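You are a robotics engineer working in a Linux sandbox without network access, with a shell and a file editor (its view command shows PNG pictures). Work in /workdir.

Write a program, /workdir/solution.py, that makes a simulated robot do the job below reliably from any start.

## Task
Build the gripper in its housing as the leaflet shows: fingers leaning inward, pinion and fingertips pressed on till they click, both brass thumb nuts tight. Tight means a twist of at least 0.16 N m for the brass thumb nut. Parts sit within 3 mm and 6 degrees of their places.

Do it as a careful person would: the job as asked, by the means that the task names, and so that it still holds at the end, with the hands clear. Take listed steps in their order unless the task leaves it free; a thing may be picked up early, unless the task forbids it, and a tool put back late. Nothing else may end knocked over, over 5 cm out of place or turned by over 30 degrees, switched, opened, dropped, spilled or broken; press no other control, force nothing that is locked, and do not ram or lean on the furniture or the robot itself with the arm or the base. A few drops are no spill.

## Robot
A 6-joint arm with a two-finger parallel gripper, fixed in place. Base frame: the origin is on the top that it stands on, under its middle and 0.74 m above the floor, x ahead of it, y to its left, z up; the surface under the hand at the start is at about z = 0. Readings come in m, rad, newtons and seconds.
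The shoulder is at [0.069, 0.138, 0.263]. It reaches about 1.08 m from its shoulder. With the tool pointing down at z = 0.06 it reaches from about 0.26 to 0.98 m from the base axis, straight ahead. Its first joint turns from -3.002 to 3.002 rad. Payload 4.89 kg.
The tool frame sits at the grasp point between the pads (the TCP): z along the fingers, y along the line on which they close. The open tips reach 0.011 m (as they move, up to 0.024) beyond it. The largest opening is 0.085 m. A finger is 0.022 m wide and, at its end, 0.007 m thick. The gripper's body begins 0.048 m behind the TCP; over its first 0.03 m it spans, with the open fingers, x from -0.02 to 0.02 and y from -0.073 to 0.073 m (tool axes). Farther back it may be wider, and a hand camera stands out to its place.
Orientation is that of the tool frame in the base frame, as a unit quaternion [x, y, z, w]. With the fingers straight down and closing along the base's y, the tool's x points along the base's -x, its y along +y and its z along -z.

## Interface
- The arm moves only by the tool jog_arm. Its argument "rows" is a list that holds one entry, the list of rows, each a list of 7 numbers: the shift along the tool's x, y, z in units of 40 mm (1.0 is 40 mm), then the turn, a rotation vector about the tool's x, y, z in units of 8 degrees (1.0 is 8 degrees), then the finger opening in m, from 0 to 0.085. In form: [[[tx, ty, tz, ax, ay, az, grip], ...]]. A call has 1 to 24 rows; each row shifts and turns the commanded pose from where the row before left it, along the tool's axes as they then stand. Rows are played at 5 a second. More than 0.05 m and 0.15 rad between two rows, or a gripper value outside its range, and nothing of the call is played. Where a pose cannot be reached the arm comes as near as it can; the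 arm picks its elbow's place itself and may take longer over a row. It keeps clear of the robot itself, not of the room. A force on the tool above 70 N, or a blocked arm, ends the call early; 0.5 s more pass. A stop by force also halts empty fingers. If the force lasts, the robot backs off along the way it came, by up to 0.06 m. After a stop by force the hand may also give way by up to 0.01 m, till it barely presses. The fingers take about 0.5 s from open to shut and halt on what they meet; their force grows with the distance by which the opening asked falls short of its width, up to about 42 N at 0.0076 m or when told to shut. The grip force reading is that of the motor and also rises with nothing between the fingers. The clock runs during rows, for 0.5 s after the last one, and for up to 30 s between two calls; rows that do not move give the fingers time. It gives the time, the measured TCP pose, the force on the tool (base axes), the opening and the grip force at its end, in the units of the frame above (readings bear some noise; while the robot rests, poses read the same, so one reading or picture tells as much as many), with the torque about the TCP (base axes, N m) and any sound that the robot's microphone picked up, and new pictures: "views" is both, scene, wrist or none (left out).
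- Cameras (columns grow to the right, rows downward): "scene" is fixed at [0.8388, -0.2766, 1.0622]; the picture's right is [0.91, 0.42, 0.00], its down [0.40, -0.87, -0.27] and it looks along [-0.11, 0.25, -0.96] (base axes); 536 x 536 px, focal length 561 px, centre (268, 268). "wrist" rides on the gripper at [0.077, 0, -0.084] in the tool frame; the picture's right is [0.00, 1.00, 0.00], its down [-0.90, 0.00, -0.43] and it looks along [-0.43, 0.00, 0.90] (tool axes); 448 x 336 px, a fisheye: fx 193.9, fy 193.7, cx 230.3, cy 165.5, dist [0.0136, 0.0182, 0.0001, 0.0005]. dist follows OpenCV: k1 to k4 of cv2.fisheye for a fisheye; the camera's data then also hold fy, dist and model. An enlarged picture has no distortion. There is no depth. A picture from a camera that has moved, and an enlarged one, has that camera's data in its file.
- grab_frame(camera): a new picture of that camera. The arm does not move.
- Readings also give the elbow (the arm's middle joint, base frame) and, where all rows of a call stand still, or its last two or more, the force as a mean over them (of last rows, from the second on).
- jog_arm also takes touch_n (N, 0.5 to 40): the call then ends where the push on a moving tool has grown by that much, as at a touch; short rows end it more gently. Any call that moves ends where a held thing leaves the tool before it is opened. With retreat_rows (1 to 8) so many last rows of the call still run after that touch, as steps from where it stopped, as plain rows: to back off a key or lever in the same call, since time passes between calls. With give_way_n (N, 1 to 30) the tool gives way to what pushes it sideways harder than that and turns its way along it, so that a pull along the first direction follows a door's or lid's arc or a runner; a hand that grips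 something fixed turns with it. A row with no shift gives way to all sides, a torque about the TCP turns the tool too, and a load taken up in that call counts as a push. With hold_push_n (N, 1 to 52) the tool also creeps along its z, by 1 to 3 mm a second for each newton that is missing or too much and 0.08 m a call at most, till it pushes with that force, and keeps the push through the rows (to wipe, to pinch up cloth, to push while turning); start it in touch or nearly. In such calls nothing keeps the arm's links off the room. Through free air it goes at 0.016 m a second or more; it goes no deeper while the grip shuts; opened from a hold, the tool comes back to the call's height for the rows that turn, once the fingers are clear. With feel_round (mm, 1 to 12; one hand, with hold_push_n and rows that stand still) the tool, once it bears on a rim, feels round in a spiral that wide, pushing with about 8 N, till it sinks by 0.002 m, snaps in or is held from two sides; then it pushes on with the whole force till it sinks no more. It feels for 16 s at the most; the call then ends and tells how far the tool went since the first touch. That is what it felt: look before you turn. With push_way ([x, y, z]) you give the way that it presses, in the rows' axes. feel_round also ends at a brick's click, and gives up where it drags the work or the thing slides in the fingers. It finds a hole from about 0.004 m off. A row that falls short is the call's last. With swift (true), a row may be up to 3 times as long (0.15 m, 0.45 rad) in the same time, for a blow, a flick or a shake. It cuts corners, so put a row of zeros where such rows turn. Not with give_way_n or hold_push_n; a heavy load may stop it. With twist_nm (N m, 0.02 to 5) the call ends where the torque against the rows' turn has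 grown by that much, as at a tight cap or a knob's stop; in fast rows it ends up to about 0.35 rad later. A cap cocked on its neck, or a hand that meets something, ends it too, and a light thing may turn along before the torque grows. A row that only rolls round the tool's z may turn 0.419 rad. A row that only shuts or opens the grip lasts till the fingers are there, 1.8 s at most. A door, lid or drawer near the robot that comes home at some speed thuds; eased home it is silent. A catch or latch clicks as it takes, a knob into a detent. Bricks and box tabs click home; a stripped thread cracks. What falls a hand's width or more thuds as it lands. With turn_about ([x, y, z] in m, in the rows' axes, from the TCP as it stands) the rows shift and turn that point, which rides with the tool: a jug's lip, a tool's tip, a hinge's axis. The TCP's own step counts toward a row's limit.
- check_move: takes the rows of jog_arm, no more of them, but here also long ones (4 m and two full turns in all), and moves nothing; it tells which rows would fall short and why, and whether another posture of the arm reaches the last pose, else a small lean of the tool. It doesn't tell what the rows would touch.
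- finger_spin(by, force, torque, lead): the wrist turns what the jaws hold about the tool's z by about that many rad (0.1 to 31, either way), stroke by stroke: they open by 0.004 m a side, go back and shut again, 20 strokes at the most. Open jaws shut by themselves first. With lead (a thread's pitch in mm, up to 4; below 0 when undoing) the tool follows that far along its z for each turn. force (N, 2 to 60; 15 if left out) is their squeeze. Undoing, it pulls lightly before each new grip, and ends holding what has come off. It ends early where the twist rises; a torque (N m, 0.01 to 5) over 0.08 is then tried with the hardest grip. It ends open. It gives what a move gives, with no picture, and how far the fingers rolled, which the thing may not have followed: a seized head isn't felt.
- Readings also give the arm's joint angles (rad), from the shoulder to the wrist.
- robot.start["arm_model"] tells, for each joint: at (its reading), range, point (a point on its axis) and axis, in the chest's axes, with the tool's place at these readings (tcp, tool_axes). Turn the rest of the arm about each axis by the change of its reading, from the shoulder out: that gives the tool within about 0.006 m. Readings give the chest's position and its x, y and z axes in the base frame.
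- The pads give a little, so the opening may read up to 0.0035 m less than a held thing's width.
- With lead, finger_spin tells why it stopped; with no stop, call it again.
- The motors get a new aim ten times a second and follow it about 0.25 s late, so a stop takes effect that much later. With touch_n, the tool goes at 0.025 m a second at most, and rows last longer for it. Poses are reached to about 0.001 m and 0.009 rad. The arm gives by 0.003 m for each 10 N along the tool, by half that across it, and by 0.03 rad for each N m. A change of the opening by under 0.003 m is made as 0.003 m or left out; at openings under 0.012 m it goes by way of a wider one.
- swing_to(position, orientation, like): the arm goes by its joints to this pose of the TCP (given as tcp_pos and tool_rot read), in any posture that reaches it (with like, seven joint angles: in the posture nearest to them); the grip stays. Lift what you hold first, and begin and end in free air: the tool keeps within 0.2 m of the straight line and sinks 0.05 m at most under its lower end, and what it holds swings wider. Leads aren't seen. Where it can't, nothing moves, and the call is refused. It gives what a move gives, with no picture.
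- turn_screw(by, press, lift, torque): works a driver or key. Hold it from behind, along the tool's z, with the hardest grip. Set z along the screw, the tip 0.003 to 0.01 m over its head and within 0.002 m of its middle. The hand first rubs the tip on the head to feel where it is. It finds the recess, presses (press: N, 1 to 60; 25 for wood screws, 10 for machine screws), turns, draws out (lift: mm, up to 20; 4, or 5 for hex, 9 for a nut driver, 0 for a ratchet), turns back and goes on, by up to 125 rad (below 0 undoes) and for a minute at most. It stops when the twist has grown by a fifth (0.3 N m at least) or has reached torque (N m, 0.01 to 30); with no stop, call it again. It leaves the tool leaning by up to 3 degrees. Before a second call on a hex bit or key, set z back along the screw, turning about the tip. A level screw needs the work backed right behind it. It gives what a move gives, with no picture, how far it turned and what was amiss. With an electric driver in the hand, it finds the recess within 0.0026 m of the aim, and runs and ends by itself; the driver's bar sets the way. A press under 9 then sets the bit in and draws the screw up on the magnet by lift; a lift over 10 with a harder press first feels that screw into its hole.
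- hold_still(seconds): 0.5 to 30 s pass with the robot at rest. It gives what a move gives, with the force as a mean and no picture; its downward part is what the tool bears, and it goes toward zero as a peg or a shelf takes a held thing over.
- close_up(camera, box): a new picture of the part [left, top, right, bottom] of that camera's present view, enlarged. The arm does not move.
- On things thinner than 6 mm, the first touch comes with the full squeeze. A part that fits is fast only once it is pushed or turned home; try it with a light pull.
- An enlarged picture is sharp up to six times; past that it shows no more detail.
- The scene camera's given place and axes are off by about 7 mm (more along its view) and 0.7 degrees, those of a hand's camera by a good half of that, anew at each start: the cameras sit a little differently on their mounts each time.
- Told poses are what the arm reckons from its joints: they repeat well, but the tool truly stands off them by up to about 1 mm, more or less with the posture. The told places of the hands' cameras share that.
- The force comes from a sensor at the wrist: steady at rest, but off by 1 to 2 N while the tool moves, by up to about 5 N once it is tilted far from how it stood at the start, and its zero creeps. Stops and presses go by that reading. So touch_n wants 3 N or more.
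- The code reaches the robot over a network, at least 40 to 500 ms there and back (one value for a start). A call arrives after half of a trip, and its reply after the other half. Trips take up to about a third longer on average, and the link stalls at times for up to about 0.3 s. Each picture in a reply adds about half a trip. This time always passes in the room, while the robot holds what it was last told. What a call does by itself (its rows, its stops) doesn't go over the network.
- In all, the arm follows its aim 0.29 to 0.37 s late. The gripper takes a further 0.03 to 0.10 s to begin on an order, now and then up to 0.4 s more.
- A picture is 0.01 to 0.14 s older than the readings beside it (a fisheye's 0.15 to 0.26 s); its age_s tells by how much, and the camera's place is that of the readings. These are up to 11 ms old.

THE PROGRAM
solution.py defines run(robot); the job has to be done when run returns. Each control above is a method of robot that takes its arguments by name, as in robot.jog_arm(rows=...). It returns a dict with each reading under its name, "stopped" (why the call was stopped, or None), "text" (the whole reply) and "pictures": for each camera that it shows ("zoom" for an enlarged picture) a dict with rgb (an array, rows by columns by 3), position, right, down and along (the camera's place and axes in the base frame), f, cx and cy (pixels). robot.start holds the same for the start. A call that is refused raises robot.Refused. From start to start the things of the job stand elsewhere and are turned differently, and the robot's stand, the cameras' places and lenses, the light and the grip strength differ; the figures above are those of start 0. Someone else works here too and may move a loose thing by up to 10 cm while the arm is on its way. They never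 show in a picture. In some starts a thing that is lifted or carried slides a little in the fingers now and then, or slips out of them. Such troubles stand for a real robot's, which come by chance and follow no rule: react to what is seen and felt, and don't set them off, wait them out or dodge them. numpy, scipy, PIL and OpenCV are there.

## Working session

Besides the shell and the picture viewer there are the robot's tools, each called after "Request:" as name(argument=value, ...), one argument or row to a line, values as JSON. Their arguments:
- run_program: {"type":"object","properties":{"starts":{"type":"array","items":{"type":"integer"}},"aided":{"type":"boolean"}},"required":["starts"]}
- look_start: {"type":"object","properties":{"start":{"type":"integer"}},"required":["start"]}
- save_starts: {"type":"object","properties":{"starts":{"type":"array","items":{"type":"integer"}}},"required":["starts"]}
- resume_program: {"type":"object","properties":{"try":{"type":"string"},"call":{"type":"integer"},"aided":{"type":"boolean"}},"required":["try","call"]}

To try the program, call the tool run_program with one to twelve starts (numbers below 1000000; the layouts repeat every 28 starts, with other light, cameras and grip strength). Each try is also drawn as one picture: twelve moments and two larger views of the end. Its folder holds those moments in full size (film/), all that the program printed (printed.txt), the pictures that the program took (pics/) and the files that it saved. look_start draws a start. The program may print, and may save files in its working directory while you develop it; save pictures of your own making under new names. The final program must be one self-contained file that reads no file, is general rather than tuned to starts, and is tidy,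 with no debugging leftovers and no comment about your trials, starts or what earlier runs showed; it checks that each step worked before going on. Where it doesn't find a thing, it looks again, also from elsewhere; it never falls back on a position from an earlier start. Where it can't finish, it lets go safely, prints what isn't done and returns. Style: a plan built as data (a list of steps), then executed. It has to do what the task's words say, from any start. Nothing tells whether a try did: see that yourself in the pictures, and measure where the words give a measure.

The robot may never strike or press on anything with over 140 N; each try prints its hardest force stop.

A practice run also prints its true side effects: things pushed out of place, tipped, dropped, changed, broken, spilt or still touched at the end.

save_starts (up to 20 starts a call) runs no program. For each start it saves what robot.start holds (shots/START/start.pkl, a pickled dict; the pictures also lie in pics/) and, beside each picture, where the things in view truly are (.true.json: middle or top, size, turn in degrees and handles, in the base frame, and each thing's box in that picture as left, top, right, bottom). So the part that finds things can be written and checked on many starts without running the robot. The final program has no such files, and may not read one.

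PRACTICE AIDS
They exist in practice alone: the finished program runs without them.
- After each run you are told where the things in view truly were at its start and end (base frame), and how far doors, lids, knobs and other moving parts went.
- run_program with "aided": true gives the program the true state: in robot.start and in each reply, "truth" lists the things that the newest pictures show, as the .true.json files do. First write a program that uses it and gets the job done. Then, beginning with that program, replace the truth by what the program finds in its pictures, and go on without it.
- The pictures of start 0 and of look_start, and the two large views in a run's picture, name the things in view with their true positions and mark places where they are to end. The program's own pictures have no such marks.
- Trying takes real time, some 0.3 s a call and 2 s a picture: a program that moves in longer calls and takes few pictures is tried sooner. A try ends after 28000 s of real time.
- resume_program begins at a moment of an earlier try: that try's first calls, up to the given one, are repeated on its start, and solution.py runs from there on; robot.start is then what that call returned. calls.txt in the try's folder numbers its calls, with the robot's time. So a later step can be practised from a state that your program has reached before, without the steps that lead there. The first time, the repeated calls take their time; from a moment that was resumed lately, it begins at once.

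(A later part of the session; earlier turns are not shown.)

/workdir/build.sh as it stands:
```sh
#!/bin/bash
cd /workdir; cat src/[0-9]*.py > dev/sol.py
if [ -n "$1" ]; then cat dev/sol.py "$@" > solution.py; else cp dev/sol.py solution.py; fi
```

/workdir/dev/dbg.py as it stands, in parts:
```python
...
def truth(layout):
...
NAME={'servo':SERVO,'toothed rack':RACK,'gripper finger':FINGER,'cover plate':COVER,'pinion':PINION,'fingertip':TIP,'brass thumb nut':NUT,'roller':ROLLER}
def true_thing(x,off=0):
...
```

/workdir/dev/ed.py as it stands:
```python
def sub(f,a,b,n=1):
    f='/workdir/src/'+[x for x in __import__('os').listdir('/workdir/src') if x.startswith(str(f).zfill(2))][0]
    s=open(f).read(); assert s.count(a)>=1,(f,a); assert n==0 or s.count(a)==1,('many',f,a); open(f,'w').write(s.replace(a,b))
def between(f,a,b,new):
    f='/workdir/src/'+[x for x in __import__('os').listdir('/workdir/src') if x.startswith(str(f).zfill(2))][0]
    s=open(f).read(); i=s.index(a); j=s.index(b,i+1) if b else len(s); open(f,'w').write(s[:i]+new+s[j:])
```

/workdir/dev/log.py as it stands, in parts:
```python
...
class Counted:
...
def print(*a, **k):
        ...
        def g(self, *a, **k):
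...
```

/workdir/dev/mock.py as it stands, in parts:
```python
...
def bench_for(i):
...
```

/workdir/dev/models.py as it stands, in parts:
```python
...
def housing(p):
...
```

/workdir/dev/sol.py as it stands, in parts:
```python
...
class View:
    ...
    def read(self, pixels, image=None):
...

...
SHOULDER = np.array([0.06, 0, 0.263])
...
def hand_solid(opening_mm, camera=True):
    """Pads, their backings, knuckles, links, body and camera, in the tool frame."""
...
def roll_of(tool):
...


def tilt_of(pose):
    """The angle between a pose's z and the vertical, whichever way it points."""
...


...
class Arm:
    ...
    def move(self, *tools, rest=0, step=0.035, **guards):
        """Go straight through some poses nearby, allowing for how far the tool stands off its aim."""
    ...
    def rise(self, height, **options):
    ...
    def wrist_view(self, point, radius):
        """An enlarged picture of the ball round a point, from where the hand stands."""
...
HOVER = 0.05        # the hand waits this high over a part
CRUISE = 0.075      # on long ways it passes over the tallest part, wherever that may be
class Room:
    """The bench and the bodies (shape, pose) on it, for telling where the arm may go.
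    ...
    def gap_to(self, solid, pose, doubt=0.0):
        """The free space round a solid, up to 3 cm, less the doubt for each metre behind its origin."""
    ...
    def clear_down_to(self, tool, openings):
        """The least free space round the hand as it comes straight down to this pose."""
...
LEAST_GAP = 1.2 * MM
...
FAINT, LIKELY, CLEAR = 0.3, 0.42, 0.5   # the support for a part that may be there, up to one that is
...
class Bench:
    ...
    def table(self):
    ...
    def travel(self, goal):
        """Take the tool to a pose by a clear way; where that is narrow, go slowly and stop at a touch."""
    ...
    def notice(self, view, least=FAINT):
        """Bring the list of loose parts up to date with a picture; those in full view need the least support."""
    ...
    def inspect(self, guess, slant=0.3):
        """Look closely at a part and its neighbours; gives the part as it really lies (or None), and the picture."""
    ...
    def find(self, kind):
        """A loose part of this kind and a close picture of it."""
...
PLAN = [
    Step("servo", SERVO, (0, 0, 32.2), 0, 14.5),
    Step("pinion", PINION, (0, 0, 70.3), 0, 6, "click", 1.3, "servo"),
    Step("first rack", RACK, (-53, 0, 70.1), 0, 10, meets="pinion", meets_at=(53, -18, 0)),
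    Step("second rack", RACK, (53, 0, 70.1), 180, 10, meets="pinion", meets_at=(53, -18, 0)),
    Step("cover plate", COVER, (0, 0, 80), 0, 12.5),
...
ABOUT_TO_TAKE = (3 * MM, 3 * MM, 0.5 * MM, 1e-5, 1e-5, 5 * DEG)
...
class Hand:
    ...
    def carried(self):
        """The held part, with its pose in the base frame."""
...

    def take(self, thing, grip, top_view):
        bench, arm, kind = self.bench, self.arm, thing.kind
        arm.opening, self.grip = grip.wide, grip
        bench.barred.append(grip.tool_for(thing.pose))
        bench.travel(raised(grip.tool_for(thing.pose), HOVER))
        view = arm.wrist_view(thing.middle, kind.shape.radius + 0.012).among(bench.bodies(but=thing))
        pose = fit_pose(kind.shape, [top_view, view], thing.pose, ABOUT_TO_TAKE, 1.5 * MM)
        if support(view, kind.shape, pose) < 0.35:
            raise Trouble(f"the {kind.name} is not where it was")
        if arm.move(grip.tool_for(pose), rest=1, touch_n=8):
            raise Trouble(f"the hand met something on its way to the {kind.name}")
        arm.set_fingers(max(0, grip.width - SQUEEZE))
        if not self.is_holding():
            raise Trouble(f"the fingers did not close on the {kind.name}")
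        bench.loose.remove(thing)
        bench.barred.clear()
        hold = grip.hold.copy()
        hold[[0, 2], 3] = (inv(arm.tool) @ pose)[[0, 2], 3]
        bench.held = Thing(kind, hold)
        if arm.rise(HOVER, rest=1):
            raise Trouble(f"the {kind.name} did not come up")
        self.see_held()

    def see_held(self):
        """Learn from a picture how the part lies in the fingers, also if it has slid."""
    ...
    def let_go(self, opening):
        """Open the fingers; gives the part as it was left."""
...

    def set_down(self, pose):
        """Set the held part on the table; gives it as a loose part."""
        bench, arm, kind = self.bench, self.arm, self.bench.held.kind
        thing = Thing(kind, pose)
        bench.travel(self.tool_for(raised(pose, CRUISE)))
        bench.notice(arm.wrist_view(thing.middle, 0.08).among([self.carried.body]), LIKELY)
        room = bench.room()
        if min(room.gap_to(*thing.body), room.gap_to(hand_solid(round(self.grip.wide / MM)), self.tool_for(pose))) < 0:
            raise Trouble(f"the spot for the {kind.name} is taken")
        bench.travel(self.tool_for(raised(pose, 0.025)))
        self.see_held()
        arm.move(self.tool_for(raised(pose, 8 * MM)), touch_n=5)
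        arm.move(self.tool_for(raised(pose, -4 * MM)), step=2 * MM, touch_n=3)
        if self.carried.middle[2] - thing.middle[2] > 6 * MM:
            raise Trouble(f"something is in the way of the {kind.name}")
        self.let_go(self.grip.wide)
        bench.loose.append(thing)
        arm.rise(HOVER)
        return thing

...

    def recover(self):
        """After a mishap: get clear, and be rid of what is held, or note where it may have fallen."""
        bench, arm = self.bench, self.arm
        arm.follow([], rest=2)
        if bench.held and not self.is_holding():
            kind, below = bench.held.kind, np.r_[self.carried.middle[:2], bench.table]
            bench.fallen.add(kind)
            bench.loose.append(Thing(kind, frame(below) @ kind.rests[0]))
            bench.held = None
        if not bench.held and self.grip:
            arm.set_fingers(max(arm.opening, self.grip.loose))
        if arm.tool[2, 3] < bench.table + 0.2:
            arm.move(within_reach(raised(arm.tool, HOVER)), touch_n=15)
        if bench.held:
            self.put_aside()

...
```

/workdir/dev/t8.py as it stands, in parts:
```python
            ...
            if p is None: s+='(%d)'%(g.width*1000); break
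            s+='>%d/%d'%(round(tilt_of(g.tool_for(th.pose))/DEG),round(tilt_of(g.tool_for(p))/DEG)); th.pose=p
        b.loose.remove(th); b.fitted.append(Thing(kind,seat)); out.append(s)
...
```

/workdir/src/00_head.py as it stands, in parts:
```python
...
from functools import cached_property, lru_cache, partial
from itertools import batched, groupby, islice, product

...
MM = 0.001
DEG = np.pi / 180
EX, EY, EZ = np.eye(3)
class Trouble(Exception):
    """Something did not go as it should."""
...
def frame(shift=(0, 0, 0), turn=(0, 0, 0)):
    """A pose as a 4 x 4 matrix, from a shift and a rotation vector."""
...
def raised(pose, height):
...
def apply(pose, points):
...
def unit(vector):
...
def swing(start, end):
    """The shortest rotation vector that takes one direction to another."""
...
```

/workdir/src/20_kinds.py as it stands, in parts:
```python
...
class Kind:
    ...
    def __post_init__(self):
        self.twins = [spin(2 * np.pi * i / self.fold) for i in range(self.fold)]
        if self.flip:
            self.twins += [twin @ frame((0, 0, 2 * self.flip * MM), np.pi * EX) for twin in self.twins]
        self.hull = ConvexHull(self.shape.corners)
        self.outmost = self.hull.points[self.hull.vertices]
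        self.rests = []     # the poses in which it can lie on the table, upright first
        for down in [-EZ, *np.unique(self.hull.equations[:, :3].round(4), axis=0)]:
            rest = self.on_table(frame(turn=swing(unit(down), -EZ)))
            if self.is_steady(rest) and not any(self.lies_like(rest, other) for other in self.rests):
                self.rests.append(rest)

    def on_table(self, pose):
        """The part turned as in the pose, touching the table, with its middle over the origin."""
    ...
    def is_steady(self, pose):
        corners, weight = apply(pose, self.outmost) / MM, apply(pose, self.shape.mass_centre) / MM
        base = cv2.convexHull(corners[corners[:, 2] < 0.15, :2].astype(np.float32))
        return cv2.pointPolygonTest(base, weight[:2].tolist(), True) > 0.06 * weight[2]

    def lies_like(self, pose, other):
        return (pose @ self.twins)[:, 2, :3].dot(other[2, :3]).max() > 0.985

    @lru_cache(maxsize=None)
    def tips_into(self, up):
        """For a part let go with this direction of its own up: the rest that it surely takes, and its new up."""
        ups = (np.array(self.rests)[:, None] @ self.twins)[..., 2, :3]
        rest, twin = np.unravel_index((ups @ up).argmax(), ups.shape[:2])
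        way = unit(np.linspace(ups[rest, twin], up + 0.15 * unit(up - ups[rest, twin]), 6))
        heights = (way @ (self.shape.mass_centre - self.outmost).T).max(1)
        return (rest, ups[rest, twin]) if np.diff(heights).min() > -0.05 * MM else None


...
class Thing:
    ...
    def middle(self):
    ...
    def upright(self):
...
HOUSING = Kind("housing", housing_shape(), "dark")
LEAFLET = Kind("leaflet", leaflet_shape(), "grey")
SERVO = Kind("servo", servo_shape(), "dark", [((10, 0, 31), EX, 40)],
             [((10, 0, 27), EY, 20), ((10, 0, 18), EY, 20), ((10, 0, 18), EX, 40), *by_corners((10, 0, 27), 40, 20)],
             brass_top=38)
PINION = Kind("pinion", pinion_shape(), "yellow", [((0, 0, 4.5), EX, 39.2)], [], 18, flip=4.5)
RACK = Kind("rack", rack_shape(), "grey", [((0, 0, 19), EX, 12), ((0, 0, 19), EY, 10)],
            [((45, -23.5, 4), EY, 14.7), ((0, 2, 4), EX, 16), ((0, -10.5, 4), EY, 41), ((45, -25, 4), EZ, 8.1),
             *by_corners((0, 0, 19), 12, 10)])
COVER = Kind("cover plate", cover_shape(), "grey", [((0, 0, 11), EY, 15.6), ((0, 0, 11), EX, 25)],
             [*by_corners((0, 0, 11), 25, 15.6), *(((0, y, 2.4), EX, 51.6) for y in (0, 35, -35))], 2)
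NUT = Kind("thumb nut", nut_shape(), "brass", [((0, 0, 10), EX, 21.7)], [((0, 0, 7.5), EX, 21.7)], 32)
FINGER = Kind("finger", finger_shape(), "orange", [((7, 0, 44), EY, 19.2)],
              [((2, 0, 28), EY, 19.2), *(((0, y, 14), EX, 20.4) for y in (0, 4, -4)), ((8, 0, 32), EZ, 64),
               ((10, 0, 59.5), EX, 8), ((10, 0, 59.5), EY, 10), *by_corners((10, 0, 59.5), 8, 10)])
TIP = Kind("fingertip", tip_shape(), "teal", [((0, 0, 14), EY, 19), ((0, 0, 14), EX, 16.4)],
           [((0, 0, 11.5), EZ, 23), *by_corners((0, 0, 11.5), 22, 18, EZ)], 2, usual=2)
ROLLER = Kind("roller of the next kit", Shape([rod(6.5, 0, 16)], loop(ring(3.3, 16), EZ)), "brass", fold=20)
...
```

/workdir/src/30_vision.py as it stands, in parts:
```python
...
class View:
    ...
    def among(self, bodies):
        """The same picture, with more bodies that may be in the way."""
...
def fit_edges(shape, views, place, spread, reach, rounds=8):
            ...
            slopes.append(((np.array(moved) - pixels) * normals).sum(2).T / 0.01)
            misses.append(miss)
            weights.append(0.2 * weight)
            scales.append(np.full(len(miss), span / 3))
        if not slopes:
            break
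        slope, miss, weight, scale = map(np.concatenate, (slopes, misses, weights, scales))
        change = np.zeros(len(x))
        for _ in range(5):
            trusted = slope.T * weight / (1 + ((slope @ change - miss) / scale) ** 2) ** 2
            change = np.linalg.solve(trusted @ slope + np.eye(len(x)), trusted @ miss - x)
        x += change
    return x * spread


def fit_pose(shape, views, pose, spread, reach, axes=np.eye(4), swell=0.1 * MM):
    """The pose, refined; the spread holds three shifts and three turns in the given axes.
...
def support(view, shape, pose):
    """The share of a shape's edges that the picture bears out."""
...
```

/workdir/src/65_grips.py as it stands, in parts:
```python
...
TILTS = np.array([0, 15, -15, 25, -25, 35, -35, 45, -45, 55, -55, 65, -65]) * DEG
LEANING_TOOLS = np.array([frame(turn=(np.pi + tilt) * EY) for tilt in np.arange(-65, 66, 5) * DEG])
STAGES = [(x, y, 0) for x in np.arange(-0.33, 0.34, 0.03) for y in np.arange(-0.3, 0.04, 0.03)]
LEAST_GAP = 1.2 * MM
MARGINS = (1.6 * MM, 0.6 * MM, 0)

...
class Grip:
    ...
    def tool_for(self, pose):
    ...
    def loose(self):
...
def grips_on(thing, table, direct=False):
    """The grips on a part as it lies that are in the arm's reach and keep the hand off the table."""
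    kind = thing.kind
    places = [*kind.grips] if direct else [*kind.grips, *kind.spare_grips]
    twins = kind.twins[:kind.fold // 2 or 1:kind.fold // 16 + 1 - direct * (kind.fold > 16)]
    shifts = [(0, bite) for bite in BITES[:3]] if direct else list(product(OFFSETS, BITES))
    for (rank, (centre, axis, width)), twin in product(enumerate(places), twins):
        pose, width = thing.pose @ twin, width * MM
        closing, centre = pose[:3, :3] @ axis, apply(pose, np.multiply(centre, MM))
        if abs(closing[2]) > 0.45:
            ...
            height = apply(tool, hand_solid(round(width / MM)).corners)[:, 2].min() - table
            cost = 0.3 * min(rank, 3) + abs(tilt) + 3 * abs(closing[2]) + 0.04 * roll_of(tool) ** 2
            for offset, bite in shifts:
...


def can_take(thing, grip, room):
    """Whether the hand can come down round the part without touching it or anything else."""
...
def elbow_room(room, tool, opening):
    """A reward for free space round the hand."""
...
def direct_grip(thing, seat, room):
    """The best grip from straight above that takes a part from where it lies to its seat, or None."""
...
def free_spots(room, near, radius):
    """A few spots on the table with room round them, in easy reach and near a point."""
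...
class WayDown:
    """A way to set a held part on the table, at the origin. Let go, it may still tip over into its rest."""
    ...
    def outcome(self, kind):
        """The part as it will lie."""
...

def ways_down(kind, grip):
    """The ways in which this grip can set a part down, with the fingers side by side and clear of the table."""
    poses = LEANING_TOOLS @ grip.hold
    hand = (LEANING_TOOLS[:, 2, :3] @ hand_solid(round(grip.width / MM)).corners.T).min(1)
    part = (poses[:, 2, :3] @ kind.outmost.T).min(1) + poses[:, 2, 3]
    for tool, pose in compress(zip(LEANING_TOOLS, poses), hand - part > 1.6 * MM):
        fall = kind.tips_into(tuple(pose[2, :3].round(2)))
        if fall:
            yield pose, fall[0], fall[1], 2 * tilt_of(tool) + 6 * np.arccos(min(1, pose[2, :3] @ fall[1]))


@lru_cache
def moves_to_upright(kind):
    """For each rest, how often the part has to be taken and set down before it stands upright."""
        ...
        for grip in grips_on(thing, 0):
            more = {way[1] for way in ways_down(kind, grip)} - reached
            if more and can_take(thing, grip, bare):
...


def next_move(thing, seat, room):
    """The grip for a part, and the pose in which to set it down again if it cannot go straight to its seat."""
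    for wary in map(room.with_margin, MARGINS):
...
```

```bash
cd /workdir/dev && cat > /tmp/e1.py <<'EOF'
from ed import *
sub(0,"from itertools import batched, groupby, islice, product","from itertools import batched, compress, groupby, islice, product")
between(65,"def ways_down(","@lru_cache\ndef moves_to_upright",'''def ways_down(kind, grip):
    """(Cost, pose, rest, up) for each way in which this grip can set a part down with the fingers side by side."""
    poses = LEANING_TOOLS @ grip.hold
    hand = (LEANING_TOOLS[:, 2, :3] @ hand_solid(round(grip.width / MM)).corners.T).min(1)
    part = (poses[:, 2, :3] @ kind.outmost.T).min(1) + poses[:, 2, 3]
    for lean, pose in compress(zip(LEANINGS, poses), hand - part > 1.6 * MM):
        fall = kind.tips_into(tuple(pose[2, :3].round(3)))
        if fall:
            yield 2 * abs(lean) + 6 * np.arccos(min(1, pose[2, :3] @ fall[1])), pose, *fall


''')
sub(65,"more = {way[1] for way in ways_down(kind, grip)} - reached","more = {way[2] for way in ways_down(kind, grip)} - reached")
sub(65,"LEANING_TOOLS = np.array([frame(turn=(np.pi + tilt) * EY) for tilt in np.arange(-65, 66, 5) * DEG])",
"LEANINGS = np.arange(-65, 66, 5) * DEG\nLEANING_TOOLS = np.array([frame(turn=(np.pi + lean) * EY) for lean in LEANINGS])")
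sub(65,"def next_move(thing, seat, room):\n    \"\"\"The grip for a part, and the pose in which to set it down again if it cannot go straight to its seat.\"\"\"",
'''def best_way_down(kind, grip):
    """The way down for this grip that leaves the part nearest to upright, or None."""
    moves = moves_to_upright(kind)
    ways = [(cost + 5 * moves[rest], pose, rest, up) for cost, pose, rest, up in ways_down(kind, grip)]
    if not ways:
        return None
    cost, pose, rest, up = min(ways, key=lambda way: way[0])
    return WayDown(kind.on_table(pose), rest, swing(pose[:3, :3] @ up, EZ), cost)


def places_for(way, grip, spots, room):
    """The way down, moved onto these spots and turned wherever the hand has room; the easiest come first."""
    for spot in spots:
        ways = [way.at(spot, yaw) for yaw in np.arange(0, 360, 20) * DEG]
        tools = [grip.tool_for(way.pose) for way in ways]
        costs = [0.1 * roll_of(tool) ** 2 - tool[:3, 2] @ unit((spot - SHOULDER) * (1, 1, 0)) for tool in tools]
        for i in np.argsort(costs):
            if room.clear_down_to(tools[i], [grip.width, grip.wide]) > LEAST_GAP:
                yield ways[i]


def is_handy(kind, way, seat, room):
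    """Whether a part that is set down so can go on to its seat or, if it lies, be turned nearer to upright."""
    thing, moves = way.outcome(kind), moves_to_upright(kind)
    if thing.upright:
        return direct_grip(thing, seat, room) is not None
    return any(can_take(thing, grip, room) for grip in grips_on(thing, room.table)
               if any(moves[rest] < moves[way.rest] for _, _, rest, _ in ways_down(kind, grip)))


def relay(thing, seat, room):
    """A (grip, way down) that takes a part to a better place on the table, upright if it can be; or None."""
    kind = thing.kind
    spots = free_spots(room, thing.middle, kind.shape.radius)

    def cost(move):
        return move[0].cost + move[1].cost + tilt_of(move[0].tool_for(thing.pose))

    def cost_in_room(move):
        return cost(move) - elbow_room(room, move[0].tool_for(thing.pose), move[0].wide)

    moves = [(grip, way) for grip in grips_on(thing, room.table) if (way := best_way_down(kind, grip))]
    possible = (move for move in sorted(moves, key=cost) if can_take(thing, move[0], room))
    for batch in islice(batched(possible, 40), 10):
        for grip, way in sorted(batch, key=cost_in_room)[:4]:
            for placed in islice(places_for(way, grip, spots, room), 24):
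                if is_handy(kind, placed, seat, room):
                    return grip, placed
    return None


def next_move(thing, seat, room):
    """The grip for a part, and the way to set it down again if it cannot go straight to its seat."""''')

between(80,"        for _ in range(5):\n            grip, pose = next_move","    def take(",'''        for _ in range(7):
            grip, way = next_move(thing, seat, bench.room(but=thing))
            self.take(thing, grip, view)
            if way is None:
                return
            thing, view = bench.inspect(self.set_down(way))
            if not thing:
                thing, view = bench.find(kind)
        raise Trouble(f"the {kind.name} does not come to lie handy")

''')
between(80,"    def set_down(","    def recover(",'''    def set_down(self, way):
        """Set the held part on the table; gives it as a loose part."""
        bench, arm, kind = self.bench, self.arm, self.bench.held.kind
        pose, thing = way.pose, way.outcome(kind)
        bench.travel(self.tool_for(raised(pose, CRUISE)))
        bench.notice(arm.wrist_view(thing.middle, 0.08).among([self.carried.body]), LIKELY)
        room = bench.room()
        if min(room.gap_to(*thing.body), room.gap_to(hand_solid(round(self.grip.wide / MM)), self.tool_for(pose))) < 0:
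            raise Trouble(f"the spot for the {kind.name} is taken")
        bench.travel(self.tool_for(raised(pose, 0.025)))
        self.see_held()
        arm.move(self.tool_for(raised(pose, 8 * MM)), touch_n=5)
        arm.move(self.tool_for(raised(pose, -4 * MM)), step=2 * MM, touch_n=3)
        if self.carried.middle[2] - Thing(kind, pose).middle[2] > 6 * MM:
            raise Trouble(f"something is in the way of the {kind.name}")
        self.let_go(self.grip.wide)
        bench.loose.append(thing)
        arm.rise(HOVER)
        return thing

    def put_aside(self):
        """Set the held part down on a free spot."""
        bench, kind, room = self.bench, self.bench.held.kind, self.bench.room()
        grip = replace(self.grip, hold=bench.held.pose)
        spots = free_spots(room, self.carried.middle * (1, 1, 0), kind.shape.radius)
        way = best_way_down(kind, grip)
        way = way and next(places_for(way, grip, spots, room), None)
        if way is None:
            raise Trouble(f"there is no place to set the {kind.name} down")
        self.set_down(way)

''')
sub(80,"        pose = fit_pose(kind.shape, [top_view, view], thing.pose, ABOUT_TO_TAKE, 1.5 * MM)\n",
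"        poses = [fit_pose(kind.shape, views, thing.pose, ABOUT_TO_TAKE, reach * MM)\n"
"                 for views, reach in (([top_view, view], 1.5), ([view], 1.5), ([view], 3))]\n"
"        pose = max(poses, key=lambda pose: support(view, kind.shape, pose) + 0.15 * (pose is poses[0]))\n")
EOF
PYTHONPATH=. python /tmp/e1.py && cd .. && ./build.sh dev/log.py && cat dev/mock.py && cat dev/dbg.py && cat > dev/t25.py <<'EOF'
from dbg import *
import time
for k in (SERVO,PINION,RACK,COVER,NUT,FINGER,TIP,ROLLER,LEAFLET,HOUSING):
    t=time.time()
    m=moves_to_upright(k) if k.grips else None
    print(k.name,len(k.rests),m,'%.1fs'%(time.time()-t))
    for r in k.rests: print('     ',r[2,:3].round(2),'h %.1f'%(apply(r,k.shape.mass_centre)[2]/MM))
EOF
cd dev && timeout 550 python t25.py
```

```text
from dbg import *
import sol
HL=pickle.load(open('HL28.pkl','rb'))
def bench_for(i):
    s=pickle.load(open(f'../shots/{i}/start.pkl','rb')); H,L=HL[i]
    class R: start=s
    arm=Arm(R); b=Bench(arm); b.housing=Thing(HOUSING,H); b.leaflet=Thing(LEAFLET,L)
    def follow(poses,rest=0,**k):
        for a,c in zip([arm.tool,*poses],poses):
            d,an=apart(a,c); assert d<0.05 and an<0.15,(d,an)
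        if poses: arm.tool=poses[-1]
        arm.rows=getattr(arm,'rows',0)+len(poses)+rest
    arm.follow=follow; arm.wrist_view=lambda p,r: None
    return b
import pickle, numpy as np, cv2, json, time, sys
from PIL import Image
from sol import *
np.set_printoptions(precision=2,suppress=True,linewidth=170)
def overlay(view,items,scale=1,text=''):
    im=cv2.resize(view.rgb,None,fx=scale,fy=scale,interpolation=cv2.INTER_CUBIC).copy()
    for sh,pose in items:
        for u in view.pixels(apply(pose,sh.points[edges_in(view,sh,pose)])):
            x,y=np.round((u+.5)*scale-.5).astype(int); im[y:y+1,x:x+1]=(0,255,0)
    cv2.putText(im,text,(3,14),0,0.45,(255,0,0),1)
    return im
def sheet(tiles,out,cols,size=None):
    size=size or tiles[0].shape[0]
    tiles=[cv2.resize(t,(size,size),interpolation=cv2.INTER_AREA) if t.shape[:2]!=(size,size) else t for t in tiles]
    while len(tiles)%cols: tiles.append(tiles[0]*0)
    Image.fromarray(np.vstack([np.hstack(tiles[i:i+cols]) for i in range(0,len(tiles),cols)])).save(out)
def load(run):
    d=pickle.load(open(f'/workdir/runs/{run}/log.pkl','rb'))
    d['V']=[View(v['rgb'],v['camera'],v['focal'],v['centre'],[(hand_solid(round(v['gap']/MM),camera=False),v['tool'])]) for v in d['views']]
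    return d
def resid(view,shape,pose):
    ch=edges_in(view,shape,pose); px,n=view.outline(shape,pose,ch); m,w=view.find_edges(px,n,2.5); return np.median(abs(m[w>0.3]))*view.pixel_size(apply(pose,shape.middle))*1000
KINDS=(SERVO,PINION,RACK,COVER,NUT,FINGER,TIP)
def truth(layout):
    tr={}
    for c in('scene','wrist'):
        for x in json.load(open(f'/workdir/shots/{layout%28}/pics/000_{c}.true.json'))['things']: tr[x['name'],tuple(x['centre'])]=x
    return list(tr.values())
NAME={'servo':SERVO,'toothed rack':RACK,'gripper finger':FINGER,'cover plate':COVER,'pinion':PINION,'fingertip':TIP,'brass thumb nut':NUT,'roller':ROLLER}
def true_thing(x,off=0):
    k=NAME[x['name']]; rest=k.rests[1 if x['tilt']>45 else 0]
    p=spin((x['yaw']+off)*DEG)@rest; m=apply(p,k.shape.middle)
    return Thing(k,frame((x['centre'][0]-m[0],x['centre'][1]-m[1],x['foot_top_z'][0]))@p)
servo 6 [0, 1, 1, 1, 1, 1] 2.2s
      [0. 0. 1.] h 18.0
      [1. 0. 0.] h 19.8
      [0. 1. 0.] h 9.8
      [ 0. -1.  0.] h 9.8
      [-0.29  0.   -0.96] h 22.7
      [-1.  0.  0.] h 20.0
pinion 2 [0, 1] 0.2s
      [0. 0. 1.] h 4.5
      [1. 0. 0.] h 19.6
rack 4 [0, 1, 1, 2] 1.9s
      [0. 0. 1.] h 7.8
      [ 1.    0.   -0.09] h 26.6
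      [ 0.    0.67 -0.75] h 11.0
      [-0.38 -0.89 -0.24] h 18.2
cover plate 2 [0, 1] 1.4s
      [0. 0. 1.] h 3.7
      [-0.  0. -1.] h 13.4
thumb nut 4 [0, 1, 1, 2] 0.7s
      [0. 0. 1.] h 7.0
      [1.  0.1 0. ] h 10.8
      [0.81 0.08 0.58] h 10.6
      [-0.  0. -1.] h 6.1
finger 5 [0, 1, 1, 1, 1] 2.1s
      [0. 0. 1.] h 29.0
      [ 0.93  0.   -0.38] h 11.7
      [0. 1. 0.] h 9.6
      [ 0. -1.  0.] h 9.6
      [-0.98  0.    0.18] h 11.8
fingertip 4 [0, 1, 1, 2] 0.8s
      [0. 0. 1.] h 11.6
      [1. 0. 0.] h 8.2
      [0. 1. 0.] h 9.5
      [-0.  0. -1.] h 11.3
roller of the next kit 3 None 0.0s
      [0. 0. 1.] h 8.0
      [0.99 0.16 0.  ] h 6.4
      [-0.  0. -1.] h 8.0
leaflet 2 None 0.0s
      [ 0.    0.89 -0.45] h 0.5
      [ 0.   -0.89  0.45] h 0.5
housing 7 None 0.0s
      [0. 0. 1.] h 45.1
      [1. 0. 0.] h 75.6
      [ 0.17  0.   -0.99] h 47.1
      [0.   0.98 0.18] h 52.7
      [ 0.   -0.98  0.18] h 52.7
      [-0.17  0.   -0.99] h 47.2
      [-1.  0.  0.] h 76.2
```

```bash
cd /workdir/dev && cat > /tmp/e1.py <<'EOF'
from ed import *
sub(20,'''        self.rests = []     # the poses in which it can lie on the table, upright first
        for down in [-EZ, *np.unique(self.hull.equations[:, :3].round(4), axis=0)]:
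''','''        self.rests = [self.on_table(frame())]   # the poses in which it can lie on the table, upright first
        for down in np.unique(self.hull.equations[:, :3].round(4), axis=0):
''')
EOF
PYTHONPATH=. python /tmp/e1.py && cd .. && ./build.sh dev/log.py && cd dev && python - <<'EOF'
s=open('t8.py').read()
s=s.replace("round(tilt_of(g.tool_for(p))/DEG)); th.pose=p","round(tilt_of(g.tool_for(p.pose))/DEG)); th.pose=p.outcome(kind).pose")
open('t8.py','w').write(s)
EOF
grep -n "frame(.*rests\[0\]\|rests\[0\]" sol.py; (timeout 560 python t8.py 0 0 1 2 3 4 5 6 7 8 9 10 11 12 13 > /tmp/a.txt 2>&1 &  timeout 560 python t8.py 180 14 15 16 17 18 19 20 21 22 23 24 25 26 27 > /tmp/b.txt 2>&1; wait); cat /tmp/a.txt /tmp/b.txt
```

```text
370:        return self.kind.lies_like(self.pose, self.kind.rests[0])
714:    facing = spin(turn_of(housing)[2]) @ LEAFLET.rests[0]
1608:            bench.loose.append(Thing(kind, frame(below) @ kind.rests[0]))
0 rvo(40) ion(39) ack>15/15(12) ack(12) ate>25/25(15) nut(21) nut>25/25(21) ger(19) ger(19) tip>25/65(19) tip[3.6]>0/0>0/65(19) 37s
1 rvo(40) ion(39) ack(12) ack(12) ate(15) nut(21) nut>15/15(21) ger(19) ger(19) tip>65/25(19) tip>0/0>25/45(19) 28s
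2 rvo>0/0(40) ion(39) ack(12) ack(12) ate(15) nut(21) nut(21) ger>15/15(19) ger(19) tip>0/65(19) tip[4.7]>15/15>25/50(19) 61s
3 rvo[2.8]>0/0(40) ion(39) ack>25/25(12) ack>25/25(12) ate(15) nut(21) nut(21) ger(19) ger(19) tip>25/65(19) tip>45/45(19) 31s
4 rvo(40) ion(39) ack(12) ack(12) ate(15) nut(21) nut>15/15(21) ger(19) ger(19) tip[4.2]>25/50(19) tip>25/65(19) 18s
5 rvo>0/0(40) ion(39) ack(12) ack(12) ate(15) nut>15/15(21) nut>35/35(21) ger(19) ger(19) tip[4.1]>0/0>65/25(19) tip>25/65(19) 45s
6 rvo(40) ion(39) ack(12) ack(12) ate(15) nut>15/15(21) nut(21) ger(19) ger>0/0(19) tip>45/45(19) tip>25/65(19) 30s
7 rvo>0/0(40) ion(39) ack(12) ack>25/25(12) ate>0/0(15) nut(21) nut>15/15(21) ger[3.7]>0/0(19) ger(19) tip>65/25(19) tip>65/25(19) 46s
8 rvo(40) ion(39) ack(12) ack(12) ate(15) nut(21) nut(21) ger(19) ger>0/0(19) tip>25/65(19) tip>25/65(19) 21s
9 rvo(40) ion(39) ack(12) ack>0/0(12) ate(15) nut(21) nut>25/25(21) ger(19) ger>0/0(19) tip>25/65(19) tip>25/65(19) 42s
10 rvo(40) ion(39) ack(12) ack>0/0(12) ate(15) nut(21) nut>15/15(21) ger(19) ger(19) tip>15/65(19) tip>25/65(19) 20s
11 rvo[3.7](40) ion(39) ack(12) ack>35/35(12) ate(15) nut(21) nut(21) ger(19) ger(19) tip[3.1]>0/0>0/65(19) tip>65/25(19) 27s
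12 rvo>15/15(40) ion(39) ack[4.4](12) ack(12) ate(15) nut>15/15(21) nut(21) ger(19) ger(19) tip>15/65(19) tip>25/65(19) 28s
13 rvo(40) ion(39) ack[3.5](12) ack>15/15(12) ate>15/15(15) nut>15/15(21) nut(21) ger(19) ger(19) tip[4.5]>0/0>65/25(19) tip[4.7]>0/65(19) 79s
14 rvo(40) ion(39) ack(12) ack(12) ate(15) nut>15/15(21) nut(21) ger>0/0(19) ger>0/0(19) tip>25/65(19) tip>0/65(19) 44s
15 rvo(40) ion(39) ack(12) ack[3.9](12) ate>25/25(15) nut(21) nut>15/15(21) ger(19) ger(19) tip>25/65(19) tip[4.9]>0/0>25/45(19) 41s
16 rvo(40) ion(39) ack(12) ack(12) ate(15) nut(21) nut(21) ger(19) ger>0/0(19) tip>25/50(19) tip>15/15>25/65(19) 20s
17 rvo(40) ion(39) ack(12) ack(12) ate(15) nut(21) nut(21) ger(19) ger>0/0(19) tip>15/15>25/65(19) tip>0/0>35/50(19) 59s
18 rvo>15/15(40) ion(39) ack(12) ack(12) ate>35/35(15) nut>35/35(21) nut(21) ger(19) ger(19) tip>25/65(19) tip>45/45(19) 43s
19 rvo(40) ion(39) ack(12) ack(12) ate(15) nut>15/15(21) nut>35/35(21) ger(19) ger(19) tip>25/50(19) tip>25/65(19) 32s
20 rvo(40) ion(39) ack(12) ack(12) ate>35/35(15) nut>15/15(21) nut>15/15(21) ger(19) ger(19) tip>15/15>35/50(19) tip>65/25(19) 50s
21 rvo(40) ion(39) ack(12) ack(12) ate(15) nut(21) nut>15/15(21) ger(19) ger(19) tip[4.6]>15/65(19) tip>0/65(19) 68s
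22 rvo(40) ion(39) ack>15/15(12) ack(12) ate(15) nut(21) nut>25/25(21) ger(19) ger[4.8](19) tip>0/0>0/0>0/0>0/0 tip>45/45(19) 43s
23 rvo(40) ion(39) ack(12) ack>45/45(12) ate(15) nut(21) nut(21) ger(19) ger[2.8]>0/0(19) tip[4.7]>15/15>0/0>0/0>0/0 tip>65/25(19) 67s
24 rvo>0/0(40) ion(39) ack(12) ack(12) ate(15) nut>25/25(21) nut(21) ger(19) ger(19) tip[4.7]>25/25>65/25(19) tip>25/65(19) 50s
25 rvo(40) ion(39) ack(12) ack(12) ate>25/25(15) nut>15/15(21) nut(21) ger[3.6](19) ger(19) tip[4.9]>0/65(19) tip>65/25(19) 8s
26 rvo[4.4]>0/0(40) ion(39) ack(10) ack(12) ate(15) nut(21) nut(21) ger(19) ger>0/0(19) tip>15/15>25/65(19) tip>25/65(19) 18s
27 rvo(40) ion(39) ack(12) ack(12) ate>35/35(15) nut(21) nut(21) ger(19) ger(19) tip[4.8]>0/0>55/35(19) tip[4.4]>0/65(19) 11s
```

```bash
cd /workdir/dev && cat > /tmp/e1.py <<'EOF'
from ed import *
sub(65,"yield 2 * abs(lean) + 6 * np.arccos(min(1, pose[2, :3] @ fall[1])), pose, *fall","yield 3 * lean ** 2 + 10 * np.arccos(min(1, pose[2, :3] @ fall[1])), pose, *fall")
sub(65,"cost + 5 * moves[rest]","cost + 12 * moves[rest]")
sub(65,"move[0].cost + move[1].cost + tilt_of(move[0].tool_for(thing.pose))","move[0].cost + move[1].cost + 2 * tilt_of(move[0].tool_for(thing.pose)) ** 2")
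EOF
PYTHONPATH=. python /tmp/e1.py && cd .. && ./build.sh dev/log.py && cd dev && timeout 560 python -m cProfile -o /tmp/p.prof t8.py 180 22 23 21 && python -c "
import pstats; pstats.Stats('/tmp/p.prof').sort_stats('cumtime').print_stats(28)" | tail -34 | cut -c1-150
```

```text
22 rvo(40) ion(39) ack>15/15(12) ack(12) ate(15) nut(21) nut>25/25(21) ger(19) ger[4.8](19) tip>0/0>15/50(19) tip>45/45(19) 17s
23 rvo(40) ion(39) ack(12) ack>45/45(12) ate(15) nut(21) nut(21) ger(19) ger>15/15(19) tip[4.7]>15/15>15/50(19) tip>45/45(19) 23s
21 rvo(40) ion(39) ack(12) ack(12) ate(15) nut(21) nut>15/15(21) ger(19) ger(19) tip[4.6]>15/65(19) tip>25/50(19) 27s
   Ordered by: cumulative time
   List reduced from 2349 to 28 due to restriction <28>

   ncalls  tottime  percall  cumtime  percall filename:lineno(function)
    394/1    0.006    0.000   67.733   67.733 {built-in method builtins.exec}
        1    0.005    0.005   67.733   67.733 t8.py:1(<module>)
       46    0.041    0.001   66.177    1.439 /workdir/dev/sol.py:1238(next_move)
       13    0.066    0.005   53.753    4.135 /workdir/dev/sol.py:1217(relay)
     7025    0.088    0.000   39.654    0.006 /workdir/dev/sol.py:979(clear_down_to)
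    11941    0.969    0.000   39.071    0.003 /workdir/dev/sol.py:967(clearance)
     6375    0.258    0.000   35.912    0.006 /workdir/dev/sol.py:1085(can_take)
    13883    7.923    0.001   33.178    0.002 /workdir/dev/sol.py:942(gap_to)
      514    0.024    0.000   32.415    0.063 /workdir/dev/sol.py:1229(<genexpr>)
    34742   10.659    0.000   20.908    0.001 /workdir/dev/sol.py:140(distance)
       57    0.007    0.000   15.548    0.273 /workdir/dev/sol.py:1112(direct_grip)
    24546    0.376    0.000   13.440    0.001 /workdir/dev/sol.py:1187(best_way_down)
      264    0.031    0.000   12.712    0.048 /workdir/dev/sol.py:1102(best_seat)
   908065    9.500    0.000    9.500    0.000 {method 'reduce' of 'numpy.ufunc' objects}
   843522    6.037    0.000    9.218    0.000 /workdir/dev/sol.py:1160(ways_down)
   500213    0.305    0.000    6.253    0.000 {method 'max' of 'numpy.ndarray' objects}
        4    0.159    0.040    5.646    1.411 /workdir/dev/sol.py:1171(moves_to_upright)
    27643    0.869    0.000    4.779    0.000 /workdir/dev/sol.py:789(arm_points)
     1953    0.103    0.000    4.515    0.002 /workdir/dev/sol.py:1097(elbow_room)
       14    0.000    0.000    4.047    0.289 /workdir/dev/sol.py:1208(is_handy)
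    46518    0.517    0.000    2.594    0.000 /workdir/dev/sol.py:1060(grips_on)
   134637    2.285    0.000    2.318    0.000 /workdir/dev/sol.py:53(apply)
   995395    2.291    0.000    2.291    0.000 {method 'round' of 'numpy.ndarray' objects}
```

```bash
cd /workdir/dev && cat > /tmp/e1.py <<'EOF'
from ed import *
sub(65,"cost = 0.3 * min(rank, 3) + abs(tilt) + 3 * abs(closing[2]) + 0.04 * roll_of(tool) ** 2",
       "cost = 0.3 * min(rank, 3) + abs(tilt) + 2 * tilt ** 2 + 3 * abs(closing[2]) + 0.04 * roll_of(tool) ** 2")
sub(65,"LEAST_GAP = 1.2 * MM\n","DETOUR = 5                                      # the cost of having to take a part once more\nLEAST_GAP = 1.2 * MM\n")
between(65,"@lru_cache\ndef moves_to_upright","def places_for(",'''@lru_cache
def efforts(kind):
    """For each rest, the least cost of standing the part upright from there, on a bare table."""
    bare, count = Room(frame((0.6, 0.3, 0)), []), len(kind.rests)
    costs = np.full((count, count), 99.0)
    for rest in range(1, count):
        thing = Thing(kind, frame((0.6, 0, 0)) @ kind.rests[rest])
        for grip in sorted(grips_on(thing, 0), key=lambda grip: grip.cost):
            for cost, _, reached, _ in ways_down(kind, grip):
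                if DETOUR + grip.cost + cost < costs[rest, reached] - 0.1 and can_take(thing, grip, bare):
                    costs[rest, reached] = DETOUR + grip.cost + cost
    least = np.r_[0, costs[1:, 0]]
    for _ in range(count):
        least = np.minimum(least, (costs + least).min(1))
    return least


def best_way_down(kind, grip):
    """The way down for this grip that leaves the least to do till the part is upright, or None."""
    ways = [(cost + efforts(kind)[rest], pose, rest, up) for cost, pose, rest, up in ways_down(kind, grip)]
    if not ways:
        return None
    cost, pose, rest, up = min(ways, key=lambda way: way[0])
    return WayDown(kind.on_table(pose), rest, swing(pose[:3, :3] @ up, EZ), cost)


def moves_from(thing, table):
    """The pairs of a grip on a part and its way down, the cheapest first."""
    moves = [(grip, way) for grip in grips_on(thing, table) if (way := best_way_down(thing.kind, grip))]
    return sorted(moves, key=lambda move: move[0].cost + move[1].cost)


''')
between(65,"def is_handy(","def next_move(",'''def is_handy(kind, way, seat, room):
    """Whether a part that is set down so can go on to its seat or, if it lies, be turned as on a bare table."""
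    thing = way.outcome(kind)
    if thing.upright:
        return direct_grip(thing, seat, room) is not None
    return any(can_take(thing, grip, room) for grip, onward in moves_from(thing, room.table)
               if DETOUR + grip.cost + onward.cost < efforts(kind)[way.rest] + 0.6)


def relay(thing, seat, room):
    """A (grip, way down) that takes a part to a better place on the table, upright if it can be; or None."""
    kind = thing.kind
    spots = free_spots(room, thing.middle, kind.shape.radius)

    def cost(move):
        return move[0].cost + move[1].cost - elbow_room(room, move[0].tool_for(thing.pose), move[0].wide)

    possible = (move for move in moves_from(thing, room.table) if can_take(thing, move[0], room))
    for batch in islice(batched(possible, 40), 10):
        for grip, way in sorted(batch, key=cost)[:4]:
            for placed in islice(places_for(way, grip, spots, room), 24):
                if is_handy(kind, placed, seat, room):
                    return grip, placed
    return None


''')
EOF
PYTHONPATH=. python /tmp/e1.py && cd .. && ./build.sh dev/log.py && cd dev && sed -i 's/moves_to_upright(k)/efforts(k)/' t25.py && python t25.py | grep -v "^  " ;  (timeout 500 python t8.py 0 0 1 2 3 4 5 6 7 8 9 10 11 12 13 > /tmp/a.txt 2>&1 &  timeout 500 python t8.py 180 14 15 16 17 18 19 20 21 22 23 24 25 26 27 > /tmp/b.txt 2>&1; wait); cat /tmp/a.txt /tmp/b.txt
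```

```text
servo 6 [ 0.    7.65  7.6   7.65 14.55  7.65] 2.9s
pinion 2 [0.   8.46] 0.2s
rack 4 [ 0.    8.97 14.46 20.69] 3.4s
cover plate 2 [ 0.   20.81] 2.0s
thumb nut 4 [ 0.    8.    5.55 17.28] 1.3s
finger 5 [0.   9.98 8.76 8.46 6.86] 2.5s
fingertip 4 [ 0.    7.72  7.9  15.9 ] 1.1s
roller of the next kit 3 None 0.0s
leaflet 3 None 0.0s
housing 7 None 0.0s
0 rvo(40) ion(39) ack>15/15(12) ack(12) ate>25/25(15) nut(21) nut>25/25(21) ger(19) ger(19) tip>45/45(19) tip[3.6]>0/0>35/55(19) 48s
1 rvo(40) ion(39) ack(12) ack(12) ate(15) nut(21) nut>15/15(21) ger(19) ger(19) tip>45/45(19) tip>0/0>45/45(19) 31s
2 rvo>0/0(40) ion(39) ack(12) ack(12) ate(15) nut(21) nut(21) ger>15/15(19) ger(19) tip>15/50(19) tip[4.7]>15/15>35/55(19) 60s
3 rvo>15/15(40) ion(39) ack>25/25(12) ack>25/25(12) ate(15) nut(21) nut(21) ger(19) ger(19) tip>45/45(19) tip>45/45(19) 32s
4 rvo(40) ion(39) ack(12) ack(12) ate(15) nut(21) nut>15/15(21) ger(19) ger(19) tip[4.2]>25/50(19) tip>45/45(19) 15s
5 rvo>0/0(40) ion(39) ack(12) ack(12) ate(15) nut>15/15(21) nut>35/35(21) ger(19) ger(19) tip[4.1]>0/0>45/45(19) tip>45/45(19) 40s
6 rvo(40) ion(39) ack(12) ack(12) ate(15) nut>15/15(21) nut(21) ger(19) ger>0/0(19) tip>45/45(19) tip>45/45(19) 35s
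7 rvo>0/0(40) ion(39) ack(12) ack>25/25(12) ate>15/15(15) nut(21) nut>15/15(21) ger[3.7]>0/0(19) ger(19) tip>45/45(19) tip>45/45(19) 44s
8 rvo(40) ion(39) ack(12) ack(12) ate(15) nut(21) nut(21) ger(19) ger>0/0(19) tip>35/55(19) tip>45/45(19) 25s
9 rvo(40) ion(39) ack(12) ack>0/0(12) ate(15) nut(21) nut>25/25(21) ger(19) ger>0/0(19) tip>45/45(19) tip>25/65(19) 51s
10 rvo(40) ion(39) ack(12) ack>15/15(12) ate(15) nut(21) nut>15/15(21) ger(19) ger(19) tip>25/50(19) tip>45/45(19) 20s
11 rvo[3.7](40) ion(39) ack(12) ack>35/35(12) ate(15) nut(21) nut(21) ger(19) ger(19) tip[3.1]>0/0>35/55(19) tip>45/45(19) 31s
12 rvo>15/15(40) ion(39) ack[4.4](12) ack(12) ate(15) nut>15/15(21) nut(21) ger(19) ger(19) tip>15/65(19) tip>45/45(19) 26s
14 rvo(40) ion(39) ack(12) ack(12) ate(15) nut>15/15(21) nut(21) ger>0/0(19) ger>0/0(19) tip>35/50(19) tip>15/50(19) 55s
15 rvo(40) ion(39) ack(12) ack[3.9](12) ate>25/25(15) nut(21) nut>15/15(21) ger(19) ger(19) tip>35/50(19) tip[4.9]>0/0>45/45(19) 37s
16 rvo(40) ion(39) ack(12) ack(12) ate(15) nut(21) nut(21) ger(19) ger>0/0(19) tip>25/50(19) tip>15/15>45/45(19) 21s
17 rvo(40) ion(39) ack(12) ack(12) ate(15) nut(21) nut(21) ger(19) ger>0/0(19) tip>15/15>45/45(19) tip>0/0>35/55(19) 67s
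18 rvo>15/15(40) ion(39) ack(12) ack(12) ate>35/35(15) nut>35/35(21) nut(21) ger(19) ger(19) tip>25/65(19) tip>45/45(19) 41s
19 rvo(40) ion(39) ack(12) ack(12) ate(15) nut>15/15(21) nut>35/35(21) ger(19) ger(19) tip>25/50(19) tip>45/45(19) 26s
20 rvo(40) ion(39) ack(12) ack(12) ate>35/35(15) nut>15/15(21) nut>15/15(21) ger(19) ger(19) tip>15/15>45/45(19) tip>45/45(19) 56s
21 rvo(40) ion(39) ack(12) ack(12) ate(15) nut(21) nut>15/15(21) ger(19) ger(19) tip[4.6]>15/65(19) tip>25/50(19) 75s
22 rvo(40) ion(39) ack>15/15(12) ack(12) ate(15) nut(21) nut>25/25(21) ger(19) ger[4.8](19) tip>0/0>45/45(19) tip>45/45(19) 51s
23 rvo(40) ion(39) ack(12) ack>45/45(12) ate(15) nut(21) nut(21) ger(19) ger>15/15(19) tip[4.7]>15/15>45/45(19) tip>45/45(19) 62s
```

```bash
cd /workdir/dev && cat > t26.py <<'EOF'
from mock import *
rng=np.random.default_rng(int(sys.argv[1]))
for st in [PLAN[i] for i in (0,1,2,4,5,7,9)]:
  kind=st.kind
  for ri,rest in enumerate(kind.rests):
    if ri<kind.usual: continue
    i=rng.integers(28); b=bench_for(i); H=b.housing.pose; t=time.time()
    b.loose=[true_thing(x) for x in truth(i) if x['name'] in NAME and x['name']!='roller']
    for th in b.loose: th.pose[2,3]+=H[2,3]
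    for s2 in PLAN[:PLAN.index(st)]:
        c=[x for x in b.loose if x.kind is s2.kind]
        if c: b.loose.remove(c[0])
        b.fitted.append(Thing(s2.kind,H@frame(np.array(s2.at)*MM,s2.yaw*DEG*EZ)))
    room=b.room()
    while True:
        th=Thing(kind,H@frame((rng.uniform(-.3,.3),rng.uniform(-.25,.1),0),rng.uniform(0,6.28)*EZ)@rest)
        if room.gap_to(*th.body)>0.01 and norm(th.middle[:2])<1: break
    seat=H@frame(np.array(st.at)*MM,st.yaw*DEG*EZ); s='%s r%d r=%.2f:'%(kind.name,ri,norm(th.middle[:2]))
    for k in range(6):
        try: g,p=next_move(th,seat,room)
        except Trouble as e: s+='FAIL'; break
        if p is None: s+=' direct(%d)'%(g.width*1000); break
        s+=' [w%d %d/%d tip%d ->r%d]'%(g.width*1000,round(tilt_of(g.tool_for(th.pose))/DEG),round(tilt_of(g.tool_for(p.pose))/DEG),round(norm(p.tipping)/DEG),p.rest); th.pose=p.outcome(kind).pose
    print(s,'%.0fs'%(time.time()-t),flush=True)
EOF
(timeout 560 python t26.py 1 > /tmp/a.txt 2>&1 &  timeout 560 python t26.py 2 > /tmp/b.txt 2>&1; wait); cat /tmp/a.txt; echo; cat /tmp/b.txt
```

```text
servo r1 r=0.88: [w20 15/65 tip10 ->r0] direct(40) 4s
servo r2 r=0.89: [w40 35/55 tip0 ->r0] direct(40) 1s
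servo r3 r=0.76: [w40 45/45 tip0 ->r0] direct(40) 1s
servo r4 r=0.94: [w20 35/35 tip3 ->r5] [w20 45/45 tip0 ->r0] direct(40) 5s
servo r5 r=0.69: [w20 45/45 tip0 ->r0] direct(40) 2s
pinion r1 r=1.00: [w39 18/50 tip25 ->r0] direct(39) 12s
rack r1 r=0.63: [w14 45/45 tip5 ->r0] direct(12) 9s
rack r2 r=0.58: [w16 35/55 tip48 ->r0] direct(12) 5s
rack r3 r=0.74: [w8 37/65 tip14 ->r1] [w14 55/40 tip0 ->r0] direct(12) 5s
cover plate r1 r=0.83: [w51 35/65 tip80 ->r0] direct(15) 6s
thumb nut r1 r=0.97: [w21 16/50 tip5 ->r2] [w21 16/40 tip0 ->r0] direct(21) 12s
thumb nut r2 r=0.47: [w21 25/30 tip0 ->r0] direct(21) 5s
thumb nut r3 r=0.53: [w21 55/35 tip6 ->r1] [w21 45/45 tip0 ->r0] direct(21) 10s
finger r1 r=0.69: [w19 0/0 tip0 ->r1] [w19 45/65 tip2 ->r0] direct(19) 11s
finger r2 r=0.70: [w20 45/45 tip0 ->r0] direct(19) 2s
finger r3 r=0.67: [w20 45/45 tip0 ->r0] direct(19) 2s
finger r4 r=0.60: [w19 0/0 tip0 ->r4] [w19 35/45 tip0 ->r0] direct(19) 13s
fingertip r2 r=0.95: [w16 35/55 tip0 ->r0] direct(19) 4s
fingertip r3 r=0.78: [w19 45/40 tip5 ->r1] [w19 45/45 tip0 ->r0] direct(19) 4s

servo r1 r=0.53: [w20 35/55 tip0 ->r0] direct(40) 6s
servo r2 r=0.86: [w40 15/65 tip10 ->r0] direct(40) 21s
servo r3 r=0.80: [w40 0/0 tip0 ->r3] [w40 45/45 tip0 ->r0] direct(40) 9s
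servo r4 r=0.58: [w20 35/35 tip3 ->r5] [w20 45/45 tip0 ->r0] direct(40) 4s
servo r5 r=0.94: [w20 35/55 tip0 ->r0] direct(40) 5s
pinion r1 r=0.94: [w39 46/45 tip0 ->r0] direct(39) 4s
rack r1 r=1.00: [w14 45/45 tip5 ->r0] direct(12) 5s
rack r2 r=0.96: [w16 15/15 tip0 ->r2] [w12 45/65 tip28 ->r0] direct(12) 4s
rack r3 r=0.55: [w8 47/65 tip6 ->r1] [w14 55/40 tip0 ->r0] direct(12) 5s
cover plate r1 r=0.88: [w51 55/65 tip60 ->r0] direct(15) 7s
thumb nut r1 r=0.52: [w21 26/60 tip5 ->r0] direct(21) 10s
thumb nut r2 r=0.81: [w21 23/45 tip6 ->r0] direct(21) 25s
thumb nut r3 r=0.83: [w21 55/35 tip6 ->r1] [w21 35/55 tip0 ->r0] direct(21) 10s
finger r1 r=0.51: [w19 45/60 tip7 ->r0] direct(19) 4s
finger r2 r=0.47: [w20 15/65 tip10 ->r0] direct(19) 2s
finger r3 r=0.47: [w20 45/45 tip0 ->r0] direct(19) 1s
finger r4 r=0.49: [w19 45/35 tip0 ->r0] direct(19) 1s
fingertip r2 r=0.76: [w16 45/45 tip0 ->r0] direct(19) 1s
fingertip r3 r=0.73: [w19 45/40 tip5 ->r1] [w19 35/55 tip0 ->r0] direct(19) 2s
```

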